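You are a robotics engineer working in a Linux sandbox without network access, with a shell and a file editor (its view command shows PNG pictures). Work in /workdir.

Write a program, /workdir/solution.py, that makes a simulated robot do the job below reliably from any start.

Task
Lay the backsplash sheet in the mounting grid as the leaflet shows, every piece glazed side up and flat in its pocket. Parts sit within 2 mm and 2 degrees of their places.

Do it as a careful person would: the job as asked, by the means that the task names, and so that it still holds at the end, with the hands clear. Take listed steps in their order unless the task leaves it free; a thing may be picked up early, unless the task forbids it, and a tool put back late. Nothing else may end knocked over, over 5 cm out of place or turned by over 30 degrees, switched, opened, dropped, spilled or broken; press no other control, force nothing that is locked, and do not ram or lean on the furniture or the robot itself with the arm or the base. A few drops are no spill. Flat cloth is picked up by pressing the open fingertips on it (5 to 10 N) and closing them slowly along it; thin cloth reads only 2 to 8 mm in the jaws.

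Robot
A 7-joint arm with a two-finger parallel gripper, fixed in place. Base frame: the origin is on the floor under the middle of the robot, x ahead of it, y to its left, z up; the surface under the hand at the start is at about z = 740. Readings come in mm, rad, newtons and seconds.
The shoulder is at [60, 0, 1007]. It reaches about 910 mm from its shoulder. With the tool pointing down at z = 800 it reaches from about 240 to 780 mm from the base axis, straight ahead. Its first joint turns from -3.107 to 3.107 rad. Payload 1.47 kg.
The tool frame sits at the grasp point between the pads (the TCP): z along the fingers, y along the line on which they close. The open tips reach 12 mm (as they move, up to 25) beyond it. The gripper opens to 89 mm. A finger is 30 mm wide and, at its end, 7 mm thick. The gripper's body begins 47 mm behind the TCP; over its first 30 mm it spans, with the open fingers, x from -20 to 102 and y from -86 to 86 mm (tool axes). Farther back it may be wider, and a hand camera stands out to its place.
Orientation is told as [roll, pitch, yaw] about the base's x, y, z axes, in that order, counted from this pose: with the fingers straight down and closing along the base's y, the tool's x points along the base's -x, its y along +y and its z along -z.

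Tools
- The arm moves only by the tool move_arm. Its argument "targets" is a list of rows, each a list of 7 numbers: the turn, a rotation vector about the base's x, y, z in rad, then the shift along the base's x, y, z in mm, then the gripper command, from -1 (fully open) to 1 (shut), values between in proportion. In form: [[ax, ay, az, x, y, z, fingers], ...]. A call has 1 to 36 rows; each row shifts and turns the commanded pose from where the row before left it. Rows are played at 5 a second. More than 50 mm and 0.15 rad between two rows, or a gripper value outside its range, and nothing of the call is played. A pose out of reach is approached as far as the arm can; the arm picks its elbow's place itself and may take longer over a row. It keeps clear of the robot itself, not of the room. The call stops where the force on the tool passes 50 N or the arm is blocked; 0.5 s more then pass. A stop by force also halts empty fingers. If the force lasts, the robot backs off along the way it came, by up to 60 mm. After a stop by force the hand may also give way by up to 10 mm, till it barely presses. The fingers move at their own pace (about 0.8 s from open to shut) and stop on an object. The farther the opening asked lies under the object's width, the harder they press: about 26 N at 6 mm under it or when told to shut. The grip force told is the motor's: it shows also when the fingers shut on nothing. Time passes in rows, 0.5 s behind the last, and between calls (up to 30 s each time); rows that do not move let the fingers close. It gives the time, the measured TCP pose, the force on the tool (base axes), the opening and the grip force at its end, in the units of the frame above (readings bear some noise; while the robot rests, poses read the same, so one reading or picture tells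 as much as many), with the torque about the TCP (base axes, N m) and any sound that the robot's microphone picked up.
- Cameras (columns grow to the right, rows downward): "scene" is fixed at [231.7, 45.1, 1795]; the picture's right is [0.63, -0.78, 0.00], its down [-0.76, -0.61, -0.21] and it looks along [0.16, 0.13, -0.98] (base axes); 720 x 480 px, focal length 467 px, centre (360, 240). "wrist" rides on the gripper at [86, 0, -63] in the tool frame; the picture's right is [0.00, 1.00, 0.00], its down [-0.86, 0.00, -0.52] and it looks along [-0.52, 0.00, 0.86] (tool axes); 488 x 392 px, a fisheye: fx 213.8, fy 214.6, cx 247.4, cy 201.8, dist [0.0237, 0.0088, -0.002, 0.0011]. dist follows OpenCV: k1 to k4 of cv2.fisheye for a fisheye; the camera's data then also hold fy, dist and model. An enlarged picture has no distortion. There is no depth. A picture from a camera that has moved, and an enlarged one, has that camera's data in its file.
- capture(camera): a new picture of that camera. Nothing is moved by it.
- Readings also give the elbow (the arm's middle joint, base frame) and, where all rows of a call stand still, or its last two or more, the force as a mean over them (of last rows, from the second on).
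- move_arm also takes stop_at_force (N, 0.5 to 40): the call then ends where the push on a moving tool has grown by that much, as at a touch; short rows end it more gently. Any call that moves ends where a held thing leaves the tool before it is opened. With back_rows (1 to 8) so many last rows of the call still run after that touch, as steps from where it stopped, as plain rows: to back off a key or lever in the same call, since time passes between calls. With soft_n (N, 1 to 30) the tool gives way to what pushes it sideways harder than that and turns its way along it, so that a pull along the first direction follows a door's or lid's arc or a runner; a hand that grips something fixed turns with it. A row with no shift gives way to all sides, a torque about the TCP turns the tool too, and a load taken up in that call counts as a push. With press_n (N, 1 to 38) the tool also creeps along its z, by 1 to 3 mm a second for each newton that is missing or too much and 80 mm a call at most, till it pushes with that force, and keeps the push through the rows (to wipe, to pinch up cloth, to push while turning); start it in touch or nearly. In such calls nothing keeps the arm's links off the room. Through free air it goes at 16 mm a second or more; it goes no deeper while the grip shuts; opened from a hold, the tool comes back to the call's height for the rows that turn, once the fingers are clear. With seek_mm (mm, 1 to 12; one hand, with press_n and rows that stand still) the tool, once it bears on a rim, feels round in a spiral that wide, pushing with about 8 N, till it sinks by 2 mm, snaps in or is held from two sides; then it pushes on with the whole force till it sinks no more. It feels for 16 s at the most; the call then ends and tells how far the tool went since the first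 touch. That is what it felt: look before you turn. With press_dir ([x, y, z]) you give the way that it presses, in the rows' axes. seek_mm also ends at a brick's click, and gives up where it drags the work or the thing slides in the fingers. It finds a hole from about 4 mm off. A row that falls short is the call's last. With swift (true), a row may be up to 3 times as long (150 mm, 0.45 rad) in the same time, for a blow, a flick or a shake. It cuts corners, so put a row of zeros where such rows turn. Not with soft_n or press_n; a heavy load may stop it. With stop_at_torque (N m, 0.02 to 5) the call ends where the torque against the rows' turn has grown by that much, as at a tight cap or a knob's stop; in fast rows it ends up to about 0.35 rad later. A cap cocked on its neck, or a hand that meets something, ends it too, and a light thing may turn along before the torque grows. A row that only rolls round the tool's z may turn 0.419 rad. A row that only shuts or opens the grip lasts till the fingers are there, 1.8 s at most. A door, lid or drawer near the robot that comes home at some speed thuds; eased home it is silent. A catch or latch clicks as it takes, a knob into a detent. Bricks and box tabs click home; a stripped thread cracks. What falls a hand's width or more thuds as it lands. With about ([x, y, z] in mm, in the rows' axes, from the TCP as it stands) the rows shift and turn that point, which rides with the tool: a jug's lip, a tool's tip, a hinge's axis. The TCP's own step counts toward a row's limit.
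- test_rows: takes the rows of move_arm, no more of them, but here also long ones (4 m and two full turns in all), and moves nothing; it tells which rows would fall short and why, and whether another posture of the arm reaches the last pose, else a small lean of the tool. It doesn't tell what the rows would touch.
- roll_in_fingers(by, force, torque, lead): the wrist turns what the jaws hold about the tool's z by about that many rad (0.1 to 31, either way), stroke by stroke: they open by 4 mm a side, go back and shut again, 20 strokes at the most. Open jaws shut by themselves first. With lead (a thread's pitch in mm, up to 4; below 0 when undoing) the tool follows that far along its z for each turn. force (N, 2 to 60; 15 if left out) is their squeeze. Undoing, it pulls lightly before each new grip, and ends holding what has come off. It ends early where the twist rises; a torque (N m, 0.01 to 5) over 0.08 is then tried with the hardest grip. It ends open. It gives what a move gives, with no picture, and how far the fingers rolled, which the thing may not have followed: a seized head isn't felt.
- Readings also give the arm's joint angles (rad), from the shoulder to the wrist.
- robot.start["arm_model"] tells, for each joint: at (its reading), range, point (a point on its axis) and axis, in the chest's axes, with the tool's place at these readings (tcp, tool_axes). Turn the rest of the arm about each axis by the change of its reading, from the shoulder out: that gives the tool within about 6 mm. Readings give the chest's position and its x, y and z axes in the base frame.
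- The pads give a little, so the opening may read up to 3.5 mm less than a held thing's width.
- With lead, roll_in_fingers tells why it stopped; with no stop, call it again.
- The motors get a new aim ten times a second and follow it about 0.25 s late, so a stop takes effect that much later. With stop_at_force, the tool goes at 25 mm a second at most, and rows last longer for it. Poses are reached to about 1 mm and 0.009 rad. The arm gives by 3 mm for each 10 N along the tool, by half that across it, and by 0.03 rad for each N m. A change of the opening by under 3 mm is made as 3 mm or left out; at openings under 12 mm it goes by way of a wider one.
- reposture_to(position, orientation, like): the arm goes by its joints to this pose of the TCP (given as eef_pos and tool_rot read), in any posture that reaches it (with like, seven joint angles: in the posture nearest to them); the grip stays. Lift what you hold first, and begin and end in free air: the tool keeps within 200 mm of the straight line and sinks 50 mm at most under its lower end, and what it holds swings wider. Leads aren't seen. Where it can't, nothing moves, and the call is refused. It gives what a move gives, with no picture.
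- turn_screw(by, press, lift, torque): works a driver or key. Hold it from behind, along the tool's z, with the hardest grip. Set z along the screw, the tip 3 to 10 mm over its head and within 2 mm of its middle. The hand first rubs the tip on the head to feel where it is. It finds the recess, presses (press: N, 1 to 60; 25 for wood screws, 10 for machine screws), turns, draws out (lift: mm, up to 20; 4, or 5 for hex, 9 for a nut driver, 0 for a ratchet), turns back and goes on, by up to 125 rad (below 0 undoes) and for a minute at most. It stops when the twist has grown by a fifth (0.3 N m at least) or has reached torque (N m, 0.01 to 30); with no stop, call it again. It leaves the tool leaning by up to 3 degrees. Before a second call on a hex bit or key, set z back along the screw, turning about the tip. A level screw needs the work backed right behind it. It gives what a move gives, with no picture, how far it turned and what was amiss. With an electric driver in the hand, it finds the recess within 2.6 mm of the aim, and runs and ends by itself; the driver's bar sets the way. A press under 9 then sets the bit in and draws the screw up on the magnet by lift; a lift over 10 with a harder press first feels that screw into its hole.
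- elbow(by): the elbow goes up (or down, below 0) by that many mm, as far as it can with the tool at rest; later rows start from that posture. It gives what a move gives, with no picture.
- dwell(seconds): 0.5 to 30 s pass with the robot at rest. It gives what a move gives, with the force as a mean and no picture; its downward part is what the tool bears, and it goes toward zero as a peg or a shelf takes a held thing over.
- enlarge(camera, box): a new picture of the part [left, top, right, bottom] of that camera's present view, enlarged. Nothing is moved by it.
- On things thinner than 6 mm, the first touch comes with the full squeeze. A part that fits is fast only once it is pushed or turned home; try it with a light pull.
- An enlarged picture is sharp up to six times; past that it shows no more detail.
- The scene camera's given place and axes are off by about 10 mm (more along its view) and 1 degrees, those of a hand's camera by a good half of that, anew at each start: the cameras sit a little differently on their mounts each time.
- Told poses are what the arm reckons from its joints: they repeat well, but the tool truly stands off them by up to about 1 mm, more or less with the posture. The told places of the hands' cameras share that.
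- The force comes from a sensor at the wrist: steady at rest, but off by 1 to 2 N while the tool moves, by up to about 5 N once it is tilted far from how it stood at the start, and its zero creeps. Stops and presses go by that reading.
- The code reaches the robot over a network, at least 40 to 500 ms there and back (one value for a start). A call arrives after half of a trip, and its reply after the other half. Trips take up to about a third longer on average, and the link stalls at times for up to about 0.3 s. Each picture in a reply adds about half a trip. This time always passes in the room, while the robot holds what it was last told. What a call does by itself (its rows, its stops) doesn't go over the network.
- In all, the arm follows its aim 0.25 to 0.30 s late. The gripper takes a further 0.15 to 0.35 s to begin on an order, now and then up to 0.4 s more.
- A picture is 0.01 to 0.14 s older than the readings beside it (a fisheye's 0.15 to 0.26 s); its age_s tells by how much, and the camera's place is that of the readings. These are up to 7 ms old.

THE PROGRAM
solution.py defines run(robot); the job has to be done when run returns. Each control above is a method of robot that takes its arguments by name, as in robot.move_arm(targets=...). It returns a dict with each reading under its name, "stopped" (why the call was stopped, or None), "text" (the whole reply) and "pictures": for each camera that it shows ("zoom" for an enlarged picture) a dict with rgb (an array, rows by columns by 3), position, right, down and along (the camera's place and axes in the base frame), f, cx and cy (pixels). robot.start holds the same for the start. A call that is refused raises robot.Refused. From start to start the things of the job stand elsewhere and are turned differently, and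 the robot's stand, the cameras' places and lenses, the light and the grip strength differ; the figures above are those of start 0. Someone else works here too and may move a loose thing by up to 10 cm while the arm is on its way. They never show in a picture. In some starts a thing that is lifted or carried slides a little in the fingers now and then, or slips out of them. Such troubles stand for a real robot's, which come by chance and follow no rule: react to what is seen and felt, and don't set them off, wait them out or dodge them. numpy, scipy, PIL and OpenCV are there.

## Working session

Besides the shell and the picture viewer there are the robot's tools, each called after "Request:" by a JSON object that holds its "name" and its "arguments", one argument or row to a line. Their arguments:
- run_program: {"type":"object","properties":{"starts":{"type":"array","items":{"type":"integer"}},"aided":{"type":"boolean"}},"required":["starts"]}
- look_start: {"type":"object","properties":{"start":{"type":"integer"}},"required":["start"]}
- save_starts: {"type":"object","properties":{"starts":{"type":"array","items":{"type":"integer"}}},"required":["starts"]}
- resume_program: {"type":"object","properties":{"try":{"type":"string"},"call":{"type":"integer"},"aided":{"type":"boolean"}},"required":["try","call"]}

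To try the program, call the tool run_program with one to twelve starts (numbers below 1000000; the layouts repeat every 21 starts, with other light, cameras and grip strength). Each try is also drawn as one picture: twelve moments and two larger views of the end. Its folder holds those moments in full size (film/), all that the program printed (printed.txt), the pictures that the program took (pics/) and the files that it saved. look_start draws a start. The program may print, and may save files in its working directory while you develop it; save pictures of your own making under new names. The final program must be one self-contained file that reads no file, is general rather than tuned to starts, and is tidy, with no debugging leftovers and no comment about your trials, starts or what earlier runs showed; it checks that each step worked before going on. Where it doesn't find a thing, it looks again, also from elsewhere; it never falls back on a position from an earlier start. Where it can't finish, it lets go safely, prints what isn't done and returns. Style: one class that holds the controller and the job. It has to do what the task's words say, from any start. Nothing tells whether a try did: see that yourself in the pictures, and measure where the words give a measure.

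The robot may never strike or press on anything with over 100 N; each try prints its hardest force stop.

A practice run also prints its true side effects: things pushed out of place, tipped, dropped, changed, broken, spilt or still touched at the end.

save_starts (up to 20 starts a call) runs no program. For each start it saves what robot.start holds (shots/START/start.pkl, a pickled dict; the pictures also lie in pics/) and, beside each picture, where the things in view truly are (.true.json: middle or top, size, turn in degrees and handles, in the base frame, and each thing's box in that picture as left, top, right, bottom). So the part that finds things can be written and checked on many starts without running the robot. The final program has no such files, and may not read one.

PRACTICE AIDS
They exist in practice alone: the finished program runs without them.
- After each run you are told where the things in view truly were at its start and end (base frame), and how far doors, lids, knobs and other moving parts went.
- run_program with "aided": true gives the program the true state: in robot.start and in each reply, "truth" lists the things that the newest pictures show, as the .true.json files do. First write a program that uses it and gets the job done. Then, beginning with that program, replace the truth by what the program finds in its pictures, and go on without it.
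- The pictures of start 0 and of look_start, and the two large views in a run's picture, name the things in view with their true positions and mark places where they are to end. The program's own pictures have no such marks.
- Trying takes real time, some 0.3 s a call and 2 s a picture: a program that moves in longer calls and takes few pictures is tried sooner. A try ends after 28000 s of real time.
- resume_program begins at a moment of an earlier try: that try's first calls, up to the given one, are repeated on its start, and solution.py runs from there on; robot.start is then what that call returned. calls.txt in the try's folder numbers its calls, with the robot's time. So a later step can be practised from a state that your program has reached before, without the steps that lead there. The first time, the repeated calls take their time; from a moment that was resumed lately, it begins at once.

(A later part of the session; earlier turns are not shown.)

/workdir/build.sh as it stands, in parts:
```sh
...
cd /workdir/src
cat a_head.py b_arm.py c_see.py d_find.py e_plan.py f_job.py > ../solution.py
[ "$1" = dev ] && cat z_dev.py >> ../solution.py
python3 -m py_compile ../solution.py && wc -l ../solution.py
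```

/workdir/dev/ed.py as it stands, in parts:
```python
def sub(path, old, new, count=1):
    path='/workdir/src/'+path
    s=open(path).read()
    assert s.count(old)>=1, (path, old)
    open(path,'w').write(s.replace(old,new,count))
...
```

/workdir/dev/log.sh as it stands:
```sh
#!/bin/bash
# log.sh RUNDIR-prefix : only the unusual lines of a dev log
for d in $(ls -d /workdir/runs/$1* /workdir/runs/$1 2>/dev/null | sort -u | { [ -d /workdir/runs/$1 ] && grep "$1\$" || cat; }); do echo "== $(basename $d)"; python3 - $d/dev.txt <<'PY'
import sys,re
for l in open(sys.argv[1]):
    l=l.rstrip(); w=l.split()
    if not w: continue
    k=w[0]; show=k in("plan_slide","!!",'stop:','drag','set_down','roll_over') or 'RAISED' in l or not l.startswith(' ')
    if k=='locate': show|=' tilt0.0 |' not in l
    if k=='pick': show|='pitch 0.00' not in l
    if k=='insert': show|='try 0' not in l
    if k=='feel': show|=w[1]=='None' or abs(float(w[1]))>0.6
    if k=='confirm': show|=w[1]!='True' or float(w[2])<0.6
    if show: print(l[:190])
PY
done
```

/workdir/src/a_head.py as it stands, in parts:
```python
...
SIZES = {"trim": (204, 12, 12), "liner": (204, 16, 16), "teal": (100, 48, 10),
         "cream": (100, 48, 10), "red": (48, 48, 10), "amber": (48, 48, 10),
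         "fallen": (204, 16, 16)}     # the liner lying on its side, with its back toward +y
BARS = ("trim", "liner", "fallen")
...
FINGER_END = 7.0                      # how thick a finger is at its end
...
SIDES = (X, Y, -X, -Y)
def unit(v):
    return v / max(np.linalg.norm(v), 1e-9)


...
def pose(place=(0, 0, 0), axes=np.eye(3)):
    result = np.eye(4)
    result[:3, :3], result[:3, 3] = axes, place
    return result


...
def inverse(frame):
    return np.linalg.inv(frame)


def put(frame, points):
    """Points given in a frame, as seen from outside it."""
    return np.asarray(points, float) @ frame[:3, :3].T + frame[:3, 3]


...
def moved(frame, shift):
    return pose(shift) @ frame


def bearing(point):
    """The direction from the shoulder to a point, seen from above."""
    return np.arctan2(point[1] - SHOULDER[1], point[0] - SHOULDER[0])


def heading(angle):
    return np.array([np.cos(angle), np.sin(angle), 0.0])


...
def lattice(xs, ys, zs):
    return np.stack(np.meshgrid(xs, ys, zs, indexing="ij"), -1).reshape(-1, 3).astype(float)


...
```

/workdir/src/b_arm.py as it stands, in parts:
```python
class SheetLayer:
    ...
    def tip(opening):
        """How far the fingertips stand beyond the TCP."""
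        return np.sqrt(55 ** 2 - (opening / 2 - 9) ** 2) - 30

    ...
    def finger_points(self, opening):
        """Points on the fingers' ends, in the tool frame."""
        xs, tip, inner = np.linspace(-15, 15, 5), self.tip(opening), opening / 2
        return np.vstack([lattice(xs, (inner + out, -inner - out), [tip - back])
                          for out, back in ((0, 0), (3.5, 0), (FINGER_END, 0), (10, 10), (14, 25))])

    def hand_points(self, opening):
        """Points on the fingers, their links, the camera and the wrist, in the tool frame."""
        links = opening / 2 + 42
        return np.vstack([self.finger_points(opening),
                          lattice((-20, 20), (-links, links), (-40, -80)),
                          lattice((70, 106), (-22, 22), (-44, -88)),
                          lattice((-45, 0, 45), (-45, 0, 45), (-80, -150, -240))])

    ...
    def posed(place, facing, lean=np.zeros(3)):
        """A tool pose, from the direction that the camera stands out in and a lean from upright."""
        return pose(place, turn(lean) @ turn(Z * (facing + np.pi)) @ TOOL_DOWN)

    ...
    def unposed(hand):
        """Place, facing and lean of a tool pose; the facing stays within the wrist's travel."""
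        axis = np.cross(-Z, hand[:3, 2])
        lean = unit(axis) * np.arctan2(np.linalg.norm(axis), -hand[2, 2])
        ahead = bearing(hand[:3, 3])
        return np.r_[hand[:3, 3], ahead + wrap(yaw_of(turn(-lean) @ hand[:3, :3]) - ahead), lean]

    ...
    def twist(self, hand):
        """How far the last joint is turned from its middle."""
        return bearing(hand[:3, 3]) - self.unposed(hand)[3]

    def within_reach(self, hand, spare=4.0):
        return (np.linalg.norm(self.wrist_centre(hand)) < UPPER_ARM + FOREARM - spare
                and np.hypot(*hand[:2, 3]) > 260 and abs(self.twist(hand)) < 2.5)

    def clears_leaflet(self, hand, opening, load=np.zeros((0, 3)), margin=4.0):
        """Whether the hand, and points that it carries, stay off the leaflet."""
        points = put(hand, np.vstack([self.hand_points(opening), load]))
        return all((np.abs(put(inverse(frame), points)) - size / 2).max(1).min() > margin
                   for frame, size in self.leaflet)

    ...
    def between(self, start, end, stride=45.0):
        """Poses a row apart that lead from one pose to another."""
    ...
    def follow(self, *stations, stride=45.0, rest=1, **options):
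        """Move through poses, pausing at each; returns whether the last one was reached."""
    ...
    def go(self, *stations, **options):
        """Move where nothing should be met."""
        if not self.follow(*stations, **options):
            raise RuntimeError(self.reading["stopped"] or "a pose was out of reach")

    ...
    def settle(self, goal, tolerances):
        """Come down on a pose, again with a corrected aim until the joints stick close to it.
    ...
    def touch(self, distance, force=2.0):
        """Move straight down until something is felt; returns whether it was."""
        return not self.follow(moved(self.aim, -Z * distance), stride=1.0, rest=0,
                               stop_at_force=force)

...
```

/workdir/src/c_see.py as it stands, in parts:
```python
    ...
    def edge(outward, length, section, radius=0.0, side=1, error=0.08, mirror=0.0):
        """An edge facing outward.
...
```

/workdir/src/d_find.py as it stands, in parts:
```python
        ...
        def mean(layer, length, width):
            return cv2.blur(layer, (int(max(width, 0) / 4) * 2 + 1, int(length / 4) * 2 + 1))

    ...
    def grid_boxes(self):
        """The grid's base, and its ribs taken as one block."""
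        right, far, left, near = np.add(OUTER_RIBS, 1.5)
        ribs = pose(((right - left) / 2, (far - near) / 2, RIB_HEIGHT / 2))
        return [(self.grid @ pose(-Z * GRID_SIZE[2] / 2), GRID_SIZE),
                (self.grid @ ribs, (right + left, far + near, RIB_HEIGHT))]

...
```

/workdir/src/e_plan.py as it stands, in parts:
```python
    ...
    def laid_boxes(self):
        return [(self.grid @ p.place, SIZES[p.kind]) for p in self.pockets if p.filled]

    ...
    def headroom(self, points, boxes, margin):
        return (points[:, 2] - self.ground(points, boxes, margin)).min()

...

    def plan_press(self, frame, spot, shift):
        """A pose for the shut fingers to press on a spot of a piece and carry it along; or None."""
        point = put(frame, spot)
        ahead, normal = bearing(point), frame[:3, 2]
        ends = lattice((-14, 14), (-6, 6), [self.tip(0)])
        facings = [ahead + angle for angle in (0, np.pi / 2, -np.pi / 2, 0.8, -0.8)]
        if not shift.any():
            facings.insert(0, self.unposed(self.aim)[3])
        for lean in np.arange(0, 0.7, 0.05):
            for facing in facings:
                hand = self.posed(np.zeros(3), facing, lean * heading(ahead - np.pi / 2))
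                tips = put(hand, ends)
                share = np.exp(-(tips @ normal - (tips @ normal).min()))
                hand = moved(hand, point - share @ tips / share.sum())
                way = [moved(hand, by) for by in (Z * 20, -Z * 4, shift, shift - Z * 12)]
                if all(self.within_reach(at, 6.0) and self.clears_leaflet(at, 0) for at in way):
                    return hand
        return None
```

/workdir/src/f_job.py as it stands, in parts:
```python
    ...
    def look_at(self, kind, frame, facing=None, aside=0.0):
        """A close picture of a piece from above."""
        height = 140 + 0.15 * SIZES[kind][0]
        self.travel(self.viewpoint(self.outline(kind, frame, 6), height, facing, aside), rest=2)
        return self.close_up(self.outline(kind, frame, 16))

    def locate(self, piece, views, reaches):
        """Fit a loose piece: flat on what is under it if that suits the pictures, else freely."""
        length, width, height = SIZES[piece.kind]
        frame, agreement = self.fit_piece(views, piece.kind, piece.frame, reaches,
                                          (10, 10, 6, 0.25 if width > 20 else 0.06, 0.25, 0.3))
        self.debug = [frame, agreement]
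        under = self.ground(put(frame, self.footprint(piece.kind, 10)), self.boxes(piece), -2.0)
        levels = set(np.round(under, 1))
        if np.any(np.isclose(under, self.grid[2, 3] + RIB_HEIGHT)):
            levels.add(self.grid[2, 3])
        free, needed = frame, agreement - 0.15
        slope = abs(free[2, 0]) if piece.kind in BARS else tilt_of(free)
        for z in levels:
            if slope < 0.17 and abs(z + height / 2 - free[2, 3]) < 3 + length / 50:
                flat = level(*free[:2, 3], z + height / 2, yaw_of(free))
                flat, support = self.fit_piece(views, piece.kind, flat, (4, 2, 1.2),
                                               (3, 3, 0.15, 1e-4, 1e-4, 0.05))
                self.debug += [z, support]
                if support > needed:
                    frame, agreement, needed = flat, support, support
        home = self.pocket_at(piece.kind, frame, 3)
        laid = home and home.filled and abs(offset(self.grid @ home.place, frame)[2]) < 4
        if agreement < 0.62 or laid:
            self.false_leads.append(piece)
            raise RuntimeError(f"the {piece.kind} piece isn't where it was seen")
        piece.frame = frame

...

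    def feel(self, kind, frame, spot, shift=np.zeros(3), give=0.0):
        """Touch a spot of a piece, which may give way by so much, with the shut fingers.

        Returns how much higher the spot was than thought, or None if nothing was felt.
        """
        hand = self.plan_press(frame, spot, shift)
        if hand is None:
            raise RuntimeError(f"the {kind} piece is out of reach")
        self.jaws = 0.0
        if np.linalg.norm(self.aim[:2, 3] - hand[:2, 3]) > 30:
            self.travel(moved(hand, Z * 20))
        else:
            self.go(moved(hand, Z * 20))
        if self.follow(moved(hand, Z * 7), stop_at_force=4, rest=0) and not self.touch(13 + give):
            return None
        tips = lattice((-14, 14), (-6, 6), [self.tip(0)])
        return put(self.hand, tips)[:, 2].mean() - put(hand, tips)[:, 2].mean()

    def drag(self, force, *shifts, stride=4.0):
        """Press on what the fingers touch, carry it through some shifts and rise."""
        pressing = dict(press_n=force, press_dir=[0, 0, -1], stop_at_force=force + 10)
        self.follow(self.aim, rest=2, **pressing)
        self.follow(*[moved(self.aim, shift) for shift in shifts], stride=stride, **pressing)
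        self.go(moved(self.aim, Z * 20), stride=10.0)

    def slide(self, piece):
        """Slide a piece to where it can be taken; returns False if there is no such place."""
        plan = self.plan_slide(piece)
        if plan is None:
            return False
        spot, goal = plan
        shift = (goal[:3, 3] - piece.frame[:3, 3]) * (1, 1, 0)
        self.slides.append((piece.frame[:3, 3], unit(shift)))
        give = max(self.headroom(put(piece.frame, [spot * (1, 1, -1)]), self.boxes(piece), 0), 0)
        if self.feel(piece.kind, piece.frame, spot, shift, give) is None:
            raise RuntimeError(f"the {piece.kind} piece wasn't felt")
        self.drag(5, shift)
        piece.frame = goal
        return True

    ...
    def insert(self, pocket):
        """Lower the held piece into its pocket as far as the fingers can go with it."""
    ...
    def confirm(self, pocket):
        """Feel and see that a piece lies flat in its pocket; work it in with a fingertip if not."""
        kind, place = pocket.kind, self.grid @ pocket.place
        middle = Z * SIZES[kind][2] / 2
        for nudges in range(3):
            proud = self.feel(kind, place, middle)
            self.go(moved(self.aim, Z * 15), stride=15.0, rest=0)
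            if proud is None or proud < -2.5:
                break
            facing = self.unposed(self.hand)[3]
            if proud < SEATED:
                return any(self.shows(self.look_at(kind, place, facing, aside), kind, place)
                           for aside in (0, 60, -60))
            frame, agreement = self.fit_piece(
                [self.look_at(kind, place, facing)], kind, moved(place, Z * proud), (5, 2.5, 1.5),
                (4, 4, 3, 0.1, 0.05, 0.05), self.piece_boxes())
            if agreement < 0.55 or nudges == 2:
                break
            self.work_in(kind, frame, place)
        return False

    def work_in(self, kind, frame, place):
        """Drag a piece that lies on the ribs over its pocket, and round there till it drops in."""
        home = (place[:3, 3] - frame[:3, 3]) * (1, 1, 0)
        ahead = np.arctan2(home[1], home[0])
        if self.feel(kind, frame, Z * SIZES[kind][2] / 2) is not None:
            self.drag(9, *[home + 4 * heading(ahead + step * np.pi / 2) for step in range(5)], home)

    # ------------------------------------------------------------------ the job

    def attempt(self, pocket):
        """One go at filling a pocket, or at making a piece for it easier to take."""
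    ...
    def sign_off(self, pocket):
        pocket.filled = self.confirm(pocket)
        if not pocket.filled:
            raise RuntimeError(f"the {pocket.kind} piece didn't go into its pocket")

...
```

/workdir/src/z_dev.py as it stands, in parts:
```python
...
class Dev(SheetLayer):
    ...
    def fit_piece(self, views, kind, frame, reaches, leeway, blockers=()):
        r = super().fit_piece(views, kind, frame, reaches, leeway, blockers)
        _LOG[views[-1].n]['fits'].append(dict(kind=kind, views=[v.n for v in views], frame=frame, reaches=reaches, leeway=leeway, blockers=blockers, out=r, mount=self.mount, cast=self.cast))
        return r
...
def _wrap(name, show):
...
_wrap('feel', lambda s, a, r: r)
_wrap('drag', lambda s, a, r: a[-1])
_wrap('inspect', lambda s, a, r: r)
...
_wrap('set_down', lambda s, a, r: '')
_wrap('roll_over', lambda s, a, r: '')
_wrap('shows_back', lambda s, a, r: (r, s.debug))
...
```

```bash
cd /workdir; python3 - <<'E'
import sys; sys.path.insert(0,'dev')
from ed import *
between('e_plan.py','    def plan_press(',None,'''    def plan_press(self, frame, spot, shift, facing=None, quarters=(0, 2, 1, 3)):
        """A pose for the shut fingers to press on a spot of a piece and carry it along; or None.

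        They grip best facing along the shift, but may be turned from that by quarter turns.
        """
        point = put(frame, spot)
        facing = np.arctan2(shift[1], shift[0]) if facing is None else facing
        for lean in np.arange(0, 0.7, 0.05):
            for quarter in quarters:
                hand = self.posed(np.zeros(3), facing + quarter * np.pi / 2,
                                  lean * heading(bearing(point) - np.pi / 2))
                tips = self.shut_tips(hand)
                share = np.exp((tips @ frame[:3, 2]).min() - tips @ frame[:3, 2])
                hand = moved(hand, point - share @ tips / share.sum())
                way = [moved(hand, by) for by in (Z * 20, -Z * 4, shift, shift - Z * 12)]
                if all(self.within_reach(at, 6.0) and self.clears_leaflet(at, 0) for at in way):
                    return hand
        return None

    def plan_push(self, kind, frame, place):
        """Poses from and to which the shut fingers push in an edge that overhangs its pocket.

        They pass just over the height of the seated piece. None if no such edge can be got at.
        """
        size, outline = np.array(SIZES[kind]), put(inverse(place), self.outline(kind, frame, 0))
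        edges = [((outline @ out).max() - abs(size @ out) / 2, out)
                 for out in (SIDES[::2] if kind in BARS else SIDES)]
        for overhang, out in sorted(edges, key=lambda edge: -edge[0]):
            spot, way = (out + Z) * size / 2 + Z * 1.3, place[:3, :3] @ out
            back = way * (overhang + 3)
            end = self.plan_press(place, spot, back, np.arctan2(way[1], way[0]), (1, 3))
            if overhang > 1.2 and end is not None:
                end = moved(end, way * ((put(place, spot) - self.shut_tips(end)) @ way).max())
                fingers = put(moved(end, back), self.finger_points(0))
                if self.headroom(fingers, self.grid_boxes() + self.laid_boxes(), 1.0) > 0.5:
                    return moved(end, back), end
        return None

''')
sub('b_arm.py','''    def hand_points(''','''    def shut_tips(self, hand):
        """The corners of the shut fingers' end face."""
        return put(hand, lattice((-15, 15), (-FINGER_END, FINGER_END), [self.tip(0)]))

    def hand_points(''')
between('f_job.py','    def feel(','    def drag(','''    def bring_fingers(self, hand):
        """Shut the fingers and bring them a little way over a pose."""
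        self.jaws = 0.0
        near = np.linalg.norm(self.aim[:2, 3] - hand[:2, 3]) < 30
        turning = abs(self.twist(hand) - self.twist(self.aim)) > 0.3
        (self.go if near and not turning else self.travel)(moved(hand, Z * 20))

    def feel(self, kind, frame, spot, shift=np.zeros(3), give=0.0):
        """Touch a spot of a piece, which may give way by so much, with the shut fingers.

        Returns how much higher the spot was than thought, or None if nothing was felt.
        """
        facing = None if shift.any() else self.unposed(self.aim)[3]
        hand = self.plan_press(frame, spot, shift, facing)
        if hand is None:
            raise RuntimeError(f"the {kind} piece is out of reach")
        self.bring_fingers(hand)
        if self.follow(moved(hand, Z * 7), stop_at_force=4, rest=0) and not self.touch(13 + give):
            return None
        return (self.shut_tips(self.hand) - self.shut_tips(hand))[:, 2].mean()

''')
between('f_job.py','    def drag(','    def slide(','''    def drag(self, force, shift, stride=4.0):
        """Press on what the fingers touch, carry it along and rise."""
        pressing = dict(press_n=force, press_dir=[0, 0, -1], stop_at_force=force + 10)
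        self.follow(self.aim, rest=2, **pressing)
        self.follow(moved(self.aim, shift), stride=stride, **pressing)
        self.go(moved(self.aim, Z * 20), stride=10.0)

    def push(self, start, end):
        """Come down beside a piece, push it until the fingers truly stand at a pose, and rise."""
        self.bring_fingers(start)
        way = unit(end[:3, 3] - start[:3, 3])
        free = self.settle(start, (2, 1, 0.6, 0.02, 0.02, 0.03))
        for _ in range(4):
            missing = (end[:3, 3] - self.hand[:3, 3]) @ way
            if free and missing > 0.4:
                free = self.follow(moved(self.aim, way * missing), stride=2.0, stop_at_force=5)
        self.go(moved(self.aim, Z * 20 - way * 2), stride=10.0)

''')
between('f_job.py','    def work_in(','    # ------------------------------------------------------------------ the job','''    def work_in(self, kind, frame, place):
        """Bring a piece that lies on the ribs over its pocket: by a push if it can, or by a drag."""
        push, home = self.plan_push(kind, frame, place), (place - frame)[:3, 3] * (1, 1, 0)
        stroke = home + 8 * unit(home)
        if push:
            self.push(*push)
        elif self.feel(kind, frame, Z * SIZES[kind][2] / 2, stroke) is not None:
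            self.drag(9, stroke)

''')
sub('f_job.py','for nudges in range(3):','for nudges in range(5):')
sub('f_job.py','nudges == 2:','nudges == 4:')
sub('f_job.py','''            frame, agreement = self.fit_piece(
                [self.look_at(kind, place, facing)], kind, moved(place, Z * proud), (5, 2.5, 1.5),
''','''            frame, agreement = self.fit_piece(
                [self.look_at(kind, place, facing)], kind, moved(place, Z * proud), (8, 4, 2.5, 1.5),
''')
sub('z_dev.py',"_wrap('roll_over'","_wrap('push', lambda s, a, r: (a[1][:3,3]-a[0][:3,3], s.hand[:3,3]-a[1][:3,3]))\n_wrap('roll_over'")
sub('z_dev.py',"_wrap('drag', lambda s, a, r: a[-1])","_wrap('drag', lambda s, a, r: a[1])")
E
sed -i "s/'drag','set_down'/'drag','push','set_down'/" dev/log.sh
cat > tmp/s.py <<'E'
j.sign_off(j.pockets[9])
E
python3 dev/exp.py 030_start10 'range(9)' tmp/s.py
```

```text
1686 ../solution.py
```

Request:
{"name": "resume_program", "arguments": {
  "try": "030_start10",
  "call": 326
}}

```text
start 10: the program ran to its end; ended at 514 s after 20 calls; force stops 0; side effects: none; picture: runs/032_start10/film.png
truly, at the start (base frame, mm): tile mounting grid middle [561.0, 140.0, 748.0], turned -87.0 degrees; herringbone tile middle [476.0, 352.0, 757.0], turned 0.0 degrees; herringbone tile middle [508.0, 454.0, 757.0], turned 167.0 degrees; herringbone tile middle [513.0, 566.0, 755.0], turned -122.0 degrees; herringbone tile middle [608.0, 352.0, 757.0], turned 0.0 degrees; herringbone tile middle [477.0, -56.0, 757.0], turned 2.0 degrees; herringbone tile middle [480.0, -136.0, 757.0], turned 2.0 degrees; accent tile middle [610.0, 432.0, 757.0], turned 0.0 degrees; accent tile middle [664.0, -85.0, 753.0], turned -178.0 degrees; accent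 tile middle [578.0, -64.0, 757.0], turned -37.0 degrees; accent tile middle [412.0, 542.0, 755.0], turned 148.0 degrees; pencil liner middle [531.0, -197.0, 760.0], turned 2.0 degrees; brass edge trim middle [532.0, -243.0, 758.0], turned 2.0 degrees; tile board middle [542.0, 432.0, 746.0], turned -90.0 degrees
truly, at the end (base frame, mm): tile mounting grid middle [561.0, 140.0, 748.0], turned -87.0 degrees; herringbone tile middle [521.0, 138.0, 757.0], turned 93.0 degrees; herringbone tile middle [597.0, 168.0, 757.0], turned -177.0 degrees; herringbone tile middle [466.0, 186.0, 757.0], turned -87.0 degrees; herringbone tile middle [500.0, 58.0, 757.0], turned 3.0 degrees; herringbone tile middle [576.0, 89.0, 757.0], turned 93.0 degrees; herringbone tile middle [543.0, 217.0, 757.0], turned 3.0 degrees; accent tile middle [610.0, 432.0, 757.0], turned 0.0 degrees; accent tile middle [626.0, 118.0, 757.0], turned -87.0 degrees; accent tile middle [620.0, 221.0, 757.0], turned 3.0 degrees; accent tile middle [411.0, 542.0, 755.0], turned 149.0 degrees; pencil liner middle [660.0, 145.0, 760.0], turned 93.0 degrees; brass edge trim middle [679.0, 146.0, 758.0], turned 93.0 degrees; trim board middle [530.0, -139.0, 746.0], turned -88.0 degrees; backsplash leaflet middle [860.0, 122.0, 873.0], turned -94.0 degrees; tile board middle [542.0, 432.0, 746.0], turned -90.0 degrees
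```

```bash
cd /workdir; cut -c1-200 runs/032_start10/dev.txt
```

```text
   feel 2.40 #0
   settle True [ 0.03  0.3  -0.6 ] [-0.01 -0.5   0.1  -0.12  0.29  0.28]
   push [-0.38  6.6   0.  ] [-0.36 -1.6  20.3 ] #1
   feel -0.10 #1
   confirm True 1.00 #2
```

```bash
cd /workdir; ls; ls runs | tail -20; cat build.sh; wc src/*.py
```

```text
__pycache__
build.sh
dev
pics
runs
shots
solution.py
src
start0
tmp
018_start16
019_start0
020_start0
021_start0
022_start16
023_start0
024_start0
025_start0
026_start0
027_start0
028_start0
029_start2
030_start10
030_start11
030_start4
030_start5
030_start6
030_start8
031_start10
032_start10
#!/bin/bash
# build.sh [dev]  -> solution.py
cd /workdir/src
cat a_head.py b_arm.py c_see.py d_find.py e_plan.py f_job.py > ../solution.py
[ "$1" = dev ] && cat z_dev.py >> ../solution.py
python3 -m py_compile ../solution.py && wc -l ../solution.py
  130   675  4527 src/a_head.py
  259  1513 13478 src/b_arm.py
  249  1690 14119 src/c_see.py
  209  1374 11920 src/d_find.py
  220  1512 12075 src/e_plan.py
  546  2909 26921 src/f_job.py
   73   471  3998 src/z_dev.py
 1686 10144 87038 total
```

```bash
cd /workdir; cat src/a_head.py src/b_arm.py
```

```text
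"""Lay a backsplash sheet in its mounting grid, guided by the wrist camera and by touch.

Lengths are in mm, angles in rad, and poses are 4 x 4 matrices in the base frame. A piece's frame
lies at its middle, x along its length and z out of its glazed face. The grid's frame lies at the
middle of the pocket floor, with y pointing away from the counter edge.
"""
from contextlib import suppress
from itertools import islice
from types import SimpleNamespace

import cv2
import numpy as np
from scipy.optimize import linprog
from scipy.spatial.transform import Rotation

# The sheet: the pieces' sizes, and the pockets (kind, x, y, turn) step by step as in the leaflet.
SIZES = {"trim": (204, 12, 12), "liner": (204, 16, 16), "teal": (100, 48, 10),
         "cream": (100, 48, 10), "red": (48, 48, 10), "amber": (48, 48, 10),
         "fallen": (204, 16, 16)}     # the liner lying on its side, with its back toward +y
BARS = ("trim", "liner", "fallen")
BLACK = ("liner", "fallen")
BACK_THICKNESS = 3                    # of the pale, unglazed part
MIRRORED_RIMS = {"amber": (0.55, 0.28), "liner": (0.4, 0.28), "fallen": (0.4, 0.28)}  # width, error
ACROSS = np.pi / 2
STEPS = [[("trim", 0, 118, 0)],
         [("liner", 0, 100, 0)],
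         [("teal", 52, 12, 0), ("teal", 0, -40, 0), ("teal", -52, -92, 0)],
         [("cream", -78, -14, ACROSS), ("cream", -26, 38, ACROSS), ("cream", 78, -66, ACROSS)],
         [("red", -78, 64, 0), ("red", 26, 64, 0), ("amber", 78, 64, 0), ("amber", 26, -92, 0)]]
GRID_SIZE = (232, 276, 12)
BOARD_SIZE = (244, 250, 12)
RIB_HEIGHT = 5
OUTER_RIBS = (104, 126, 104, 118)     # from the grid's middle, along +x, +y, -x and -y
LEAFLET_SIZE = (420, 193, 265)
LEAFLET_SLOPE = 0.35                  # how far its face recedes for each mm of height

# The robot.
SHOULDER = np.array([60.0, 0.0, 1007.0])
UPPER_ARM, FOREARM, WRIST_BACK, WRIST_ASIDE = 297.7, 351.2, 247.0, 76.0
FULL_OPENING = 89.2
FINGER_END = 7.0                      # how thick a finger is at its end
JAW_PLAY = 10.0                       # how much wider than a piece the jaws open
PITCHES = [0] + [sign * 0.07 * step for step in range(1, 7) for sign in (1, -1)]
CLEARANCE = 10.0                      # under a piece that is carried
SEATED = 1.3                          # how far a piece may stand proud of its place
HOLDS = [                             # how a held piece may have moved: handicap, reaches, leeway
    (0.0, (3, 2, 1.2), (1.5, 0.5, 0.2, 0.002, 0.003, 0.006)),       # not at all
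    (0.05, (6, 3, 2, 1.2), (0.4, 0.5, 4, 0.002, 0.003, 0.006)),     # slid down
    (0.17, (10, 5, 2, 1.2), (2, 0.5, 4, 0.002, 0.1, 0.006))]        # slid and tipped
TABLE_HEIGHT = 740.0                  # until it has been felt
TOOL_DOWN = np.diag([-1.0, 1.0, -1.0])
X, Y, Z = np.eye(3)
SIDES = (X, Y, -X, -Y)


def unit(v):
    return v / max(np.linalg.norm(v), 1e-9)


def wrap(angle):
    return (angle + np.pi) % (2 * np.pi) - np.pi


def ramp(value, low, high):
    """0 at low, 1 at high and linear between them."""
    return np.clip((value - low) / (high - low), 0, 1)


def turn(vector):
    return Rotation.from_rotvec(vector).as_matrix()


def pose(place=(0, 0, 0), axes=np.eye(3)):
    result = np.eye(4)
    result[:3, :3], result[:3, 3] = axes, place
    return result


def level(x, y, z, yaw=0.0):
    return pose((x, y, z), turn(Z * yaw))


def inverse(frame):
    return np.linalg.inv(frame)


def put(frame, points):
    """Points given in a frame, as seen from outside it."""
    return np.asarray(points, float) @ frame[:3, :3].T + frame[:3, 3]


def offset(start, end):
    """The shift and the rotation vector from one pose to another, in the first one's axes."""
    change = inverse(start) @ end
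    return np.r_[change[:3, 3], Rotation.from_matrix(change[:3, :3]).as_rotvec()]


def nudged(frame, change):
    return frame @ pose(change[:3], turn(change[3:]))


def moved(frame, shift):
    return pose(shift) @ frame


def bearing(point):
    """The direction from the shoulder to a point, seen from above."""
    return np.arctan2(point[1] - SHOULDER[1], point[0] - SHOULDER[0])


def heading(angle):
    return np.array([np.cos(angle), np.sin(angle), 0.0])


def yaw_of(frame):
    return np.arctan2(frame[1, 0], frame[0, 0])


def tilt_of(frame):
    return np.arccos(min(abs(frame[2, 2]), 1.0))


def lattice(xs, ys, zs):
    return np.stack(np.meshgrid(xs, ys, zs, indexing="ij"), -1).reshape(-1, 3).astype(float)


def corners(size):
    return lattice(*[(-side / 2, side / 2) for side in size])


class SheetLayer:
    """Finds the grid and the pieces, and lays the pieces one by one."""

    def __init__(self, robot):
        self.robot = robot
        self.troubles = (RuntimeError, robot.Refused)
        self.reading = robot.start
        self.aim = self.hand                        # the commanded pose
        self.jaws = self.reading["opening"]         # the commanded opening
        self.mount = np.eye(4)                      # the camera's true pose in its told one
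        self.cast = np.array([0.1, 0.13])           # the tones of a grey thing
        self.table = TABLE_HEIGHT
        self.first_view = self.view_of(robot.start["pictures"]["wrist"])
        self.camera = inverse(self.hand) @ self.first_view.told
        self.grid = None
        self.leaflet, self.boards, self.loose = [], [], []
        self.held = None
        self.centres = [0.0]                        # where between the jaws held pieces were seen
        self.slides = []                            # from where and which way pieces were slid
        self.false_leads = []                       # pieces that weren't there at a closer look
        self.trail = []
        self.pockets = [SimpleNamespace(kind=kind, place=level(x, y, SIZES[kind][2] / 2, angle),
                                        step=number, filled=False)
                        for number, step in enumerate(STEPS) for kind, x, y, angle in step]

    # ------------------------------------------------------------------ the hand's shape

    @property
    def hand(self):
        """The measured pose of the tool."""
        axes = Rotation.from_euler("xyz", self.reading["tool_rot"]).as_matrix()
        return pose(self.reading["eef_pos"], axes @ TOOL_DOWN)

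    @staticmethod
    def tip(opening):
        """How far the fingertips stand beyond the TCP."""
        return np.sqrt(55 ** 2 - (opening / 2 - 9) ** 2) - 30

    def finger_boxes(self, hand, opening):
        """The pads and the links behind them, as boxes."""
        tip, boxes = self.tip(opening), []
        for side in (-1, 1):
            boxes.append((hand @ pose((0, side * (opening / 2 + 6.5), tip - 20)), (32, 14, 42)))
            boxes.append((hand @ pose((0, side * (opening / 2 + 24), tip - 66)), (42, 46, 64)))
        return boxes

    def finger_points(self, opening):
        """Points on the fingers' ends, in the tool frame."""
        xs, tip, inner = np.linspace(-15, 15, 5), self.tip(opening), opening / 2
        return np.vstack([lattice(xs, (inner + out, -inner - out), [tip - back])
                          for out, back in ((0, 0), (3.5, 0), (FINGER_END, 0), (10, 10), (14, 25))])

    def shut_tips(self, hand):
        """The corners of the shut fingers' end face."""
        return put(hand, lattice((-15, 15), (-FINGER_END, FINGER_END), [self.tip(0)]))

    def hand_points(self, opening):
        """Points on the fingers, their links, the camera and the wrist, in the tool frame."""
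        links = opening / 2 + 42
        return np.vstack([self.finger_points(opening),
                          lattice((-20, 20), (-links, links), (-40, -80)),
                          lattice((70, 106), (-22, 22), (-44, -88)),
                          lattice((-45, 0, 45), (-45, 0, 45), (-80, -150, -240))])

    @staticmethod
    def posed(place, facing, lean=np.zeros(3)):
        """A tool pose, from the direction that the camera stands out in and a lean from upright."""
        return pose(place, turn(lean) @ turn(Z * (facing + np.pi)) @ TOOL_DOWN)

    @staticmethod
    def unposed(hand):
        """Place, facing and lean of a tool pose; the facing stays within the wrist's travel."""
        axis = np.cross(-Z, hand[:3, 2])
        lean = unit(axis) * np.arctan2(np.linalg.norm(axis), -hand[2, 2])
        ahead = bearing(hand[:3, 3])
        return np.r_[hand[:3, 3], ahead + wrap(yaw_of(turn(-lean) @ hand[:3, :3]) - ahead), lean]

    def wrist_centre(self, hand):
        """Where the forearm ends for a tool pose, from the shoulder."""
        out, along = heading(bearing(hand[:3, 3])), hand[:3, 2]
        aside = unit(out - along * (out @ along))
        return hand[:3, 3] - WRIST_BACK * along - WRIST_ASIDE * aside - SHOULDER

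    def twist(self, hand):
        """How far the last joint is turned from its middle."""
        return bearing(hand[:3, 3]) - self.unposed(hand)[3]

    def within_reach(self, hand, spare=4.0):
        return (np.linalg.norm(self.wrist_centre(hand)) < UPPER_ARM + FOREARM - spare
                and np.hypot(*hand[:2, 3]) > 260 and abs(self.twist(hand)) < 2.5)

    def clears_leaflet(self, hand, opening, load=np.zeros((0, 3)), margin=4.0):
        """Whether the hand, and points that it carries, stay off the leaflet."""
        points = put(hand, np.vstack([self.hand_points(opening), load]))
        return all((np.abs(put(inverse(frame), points)) - size / 2).max(1).min() > margin
                   for frame, size in self.leaflet)

    # ------------------------------------------------------------------ moving

    def between(self, start, end, stride=45.0):
        """Poses a row apart that lead from one pose to another."""
        first = self.unposed(start)
        change = self.unposed(end) - first
        angle = abs(change[3]) + np.linalg.norm(change[4:])
        count = int(np.ceil(max(np.linalg.norm(change[:3]) / stride, angle / 0.13, 1e-3)))
        states = first + np.outer(np.arange(1, count + 1) / count, change)
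        return [self.posed(state[:3], state[3], state[4:]) for state in states]

    def follow(self, *stations, stride=45.0, rest=1, **options):
        """Move through poses, pausing at each; returns whether the last one was reached."""
        path = [self.aim]
        for number, station in enumerate(stations, 1):
            path += self.between(path[-1], station, stride)
            path += [station] * (rest if number == len(stations) else 1)
        grip = float(np.clip(1 - 2 * self.jaws / FULL_OPENING, -1, 1))
        for first in range(0, len(path) - 1, 36):
            part = path[first:first + 37]
            rows = [[*Rotation.from_matrix(b[:3, :3] @ a[:3, :3].T).as_rotvec().tolist(),
                     *(b[:3, 3] - a[:3, 3]).tolist(), grip] for a, b in zip(part, part[1:])]
            self.reading = self.robot.move_arm(targets=rows, **options)
            if self.reading["stopped"] or "out of reach" in self.reading["text"]:
                self.aim = self.hand
                if self.held and "left the tool" in self.reading["text"]:
                    raise RuntimeError(f"the {self.held.kind} piece has slipped out")
                return False
            self.aim = self.hand if "press_n" in options else part[-1]
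        return True

    def go(self, *stations, **options):
        """Move where nothing should be met."""
        if not self.follow(*stations, **options):
            raise RuntimeError(self.reading["stopped"] or "a pose was out of reach")

    def set_jaws(self, opening):
        self.jaws = opening
        self.go(self.aim)

    def reposture(self, hand):
        """Go to a pose by the joints, into the posture with the elbow up and straight behind it."""
        wrist, ahead = self.wrist_centre(hand), bearing(hand[:3, 3])
        span = min(np.linalg.norm(wrist), UPPER_ARM + FOREARM - 1)
        elbow = np.arccos((UPPER_ARM ** 2 + FOREARM ** 2 - span ** 2) / (2 * UPPER_ARM * FOREARM))
        rise = np.arccos((UPPER_ARM ** 2 + span ** 2 - FOREARM ** 2) / (2 * UPPER_ARM * span))
        second = np.arctan2(np.hypot(*wrist[:2]), wrist[2]) - rise - 0.177
        fourth = np.pi + 0.4 - elbow
        sixth = np.pi - second - fourth - np.arcsin(heading(ahead) @ hand[:3, 2])
        angles = Rotation.from_matrix(hand[:3, :3] @ TOOL_DOWN).as_euler("xyz")
        try:
            self.reading = self.robot.reposture_to(
                position=hand[:3, 3].tolist(), orientation=angles.tolist(),
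                like=np.array([ahead, second, 0, fourth, 0, sixth, self.twist(hand)]).tolist())
            self.aim = self.hand if self.reading["stopped"] else hand
        except self.robot.Refused:
            self.follow(hand)

    def holding(self):
        return self.held is not None and self.reading["opening"] > SIZES[self.held.kind][1] - 4

    def load(self):
        """Points on the held piece, in the tool frame."""
        if self.held is None:
            return np.zeros((0, 3))
        return put(self.held.in_hand, self.footprint(self.held.kind, 25))

    def lifted(self, hand, height):
        """The pose raised until the fingers and their load are at a height; drawn in if need be."""
        lowest = put(hand, np.vstack([self.finger_points(self.jaws), self.load()]))[:, 2].min()
        hand = moved(hand, Z * max(height - lowest, 0))
        inward = -heading(bearing(hand[:3, 3]))
        for _ in range(20):
            if np.linalg.norm(self.wrist_centre(hand)) > UPPER_ARM + FOREARM - 2:
                hand = moved(hand, inward * 4)
        return hand

    def travel(self, goal, **options):
        """Go over everything that lies on the table and round the leaflet to a pose."""
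        load, stride = self.load(), 30.0 if self.held else 45.0
        if self.held:
            swept = [put(hand, load) for hand in [self.aim] + self.between(self.aim, goal, 15.0)]
            height = self.ground(np.vstack(swept), self.boxes(), 30).max() + CLEARANCE
        else:
            height = self.table + 55
        start, end = self.lifted(self.aim, height), self.lifted(goal, height)
        middle = (self.unposed(start) + self.unposed(end)) / 2
        middle = self.posed(middle[:3], middle[3], middle[4:])
        inward = -heading(bearing(middle[:3, 3]))
        routes = [[start, end]]
        routes += [[start, moved(middle, inward * way), end] for way in (40, -40, 80, -80)]
        routes += [[start, moved(start, inward * way), moved(end, inward * way), end]
                   for way in (40, 80, 130)]
        for route in routes:
            route = [self.lifted(hand, height) for hand in route]
            path = [hand for a, b in zip(route, route[1:]) for hand in self.between(a, b, stride)]
            if all(np.hypot(*hand[:2, 3]) > 250 and self.clears_leaflet(hand, self.jaws, load, 2.0)
                   for hand in path):
                break
        else:
            raise RuntimeError("no way round the leaflet")
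        stations = route + [goal]
        distinct = [b for a, b in zip([self.aim] + stations, stations)
                    if np.abs(a - b).max() > 1e-3]
        self.go(*(distinct or [goal]), stride=stride, **options)

    def settle(self, goal, tolerances):
        """Come down on a pose, again with a corrected aim until the joints stick close to it.

        Returns False if something is in the way.
        """
        aim = goal
        for _ in range(5):
            met = not self.follow(aim @ pose(-Z * 6), aim, stride=6.0, stop_at_force=5)
            miss = offset(self.hand, goal)
            self.trail.append(miss)
            if met and miss[2] > 1:
                return False
            if np.all(np.abs(miss) < tolerances):
                break
            aim = nudged(aim, miss * 0.8)
        return True

    def touch(self, distance, force=2.0):
        """Move straight down until something is felt; returns whether it was."""
        return not self.follow(moved(self.aim, -Z * distance), stride=1.0, rest=0,
                               stop_at_force=force)

    def capture(self):
        """A wide picture of what lies round the hand and its load."""
        view = self.view_of(self.robot.capture(camera="wrist")["pictures"]["wrist"])
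        if self.held:
            view.blockers.append((self.hand @ self.held.in_hand, np.add(SIZES[self.held.kind], 4)))
        return view

    def close_up(self, points):
        """An enlarged picture that takes in some points."""
        wide = SimpleNamespace(told=self.hand @ self.camera, lens=self.first_view.lens)
        pixels, size = self.project(wide, points), self.first_view.rgb.shape[1::-1]
        low = np.clip(pixels.min(0), 0, np.subtract(size, 40))
        high = np.clip(pixels.max(0), low + 40, size)
        reply = self.robot.enlarge(camera="wrist", box=[int(v) for v in (*low, *high)])
        return self.view_of(reply["pictures"]["zoom"])

    def viewpoint(self, points, height, facing=None, aside=0.0):
        """A tool pose from which the camera looks down on some points from a height."""
        middle = points.mean(0)
        ahead = bearing(middle)
        facings = [ahead + angle for angle in (0, 0.8, -0.8, 1.6, -1.6)]
        for back in (0, 30, 60, 100, 150):
            for angle in ([] if facing is None else [facing]) + facings:
                for lean in (0.0, 0.1, 0.2, 0.3):
                    hand = self.posed(np.zeros(3), angle, lean * heading(ahead - np.pi / 2))
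                    behind = max(0, ((points - middle) @ heading(angle)).max() - 0.25 * height)
                    eye = (middle + Z * height + behind * heading(angle) - back * heading(ahead)
                           + aside * heading(angle + np.pi / 2))
                    hand = moved(hand, eye - put(hand, self.camera[:3, 3]))
                    if self.within_reach(hand) and self.clears_leaflet(hand, self.jaws,
                                                                       self.load(), 8.0):
                        return hand
        raise RuntimeError("no place to look from")
```

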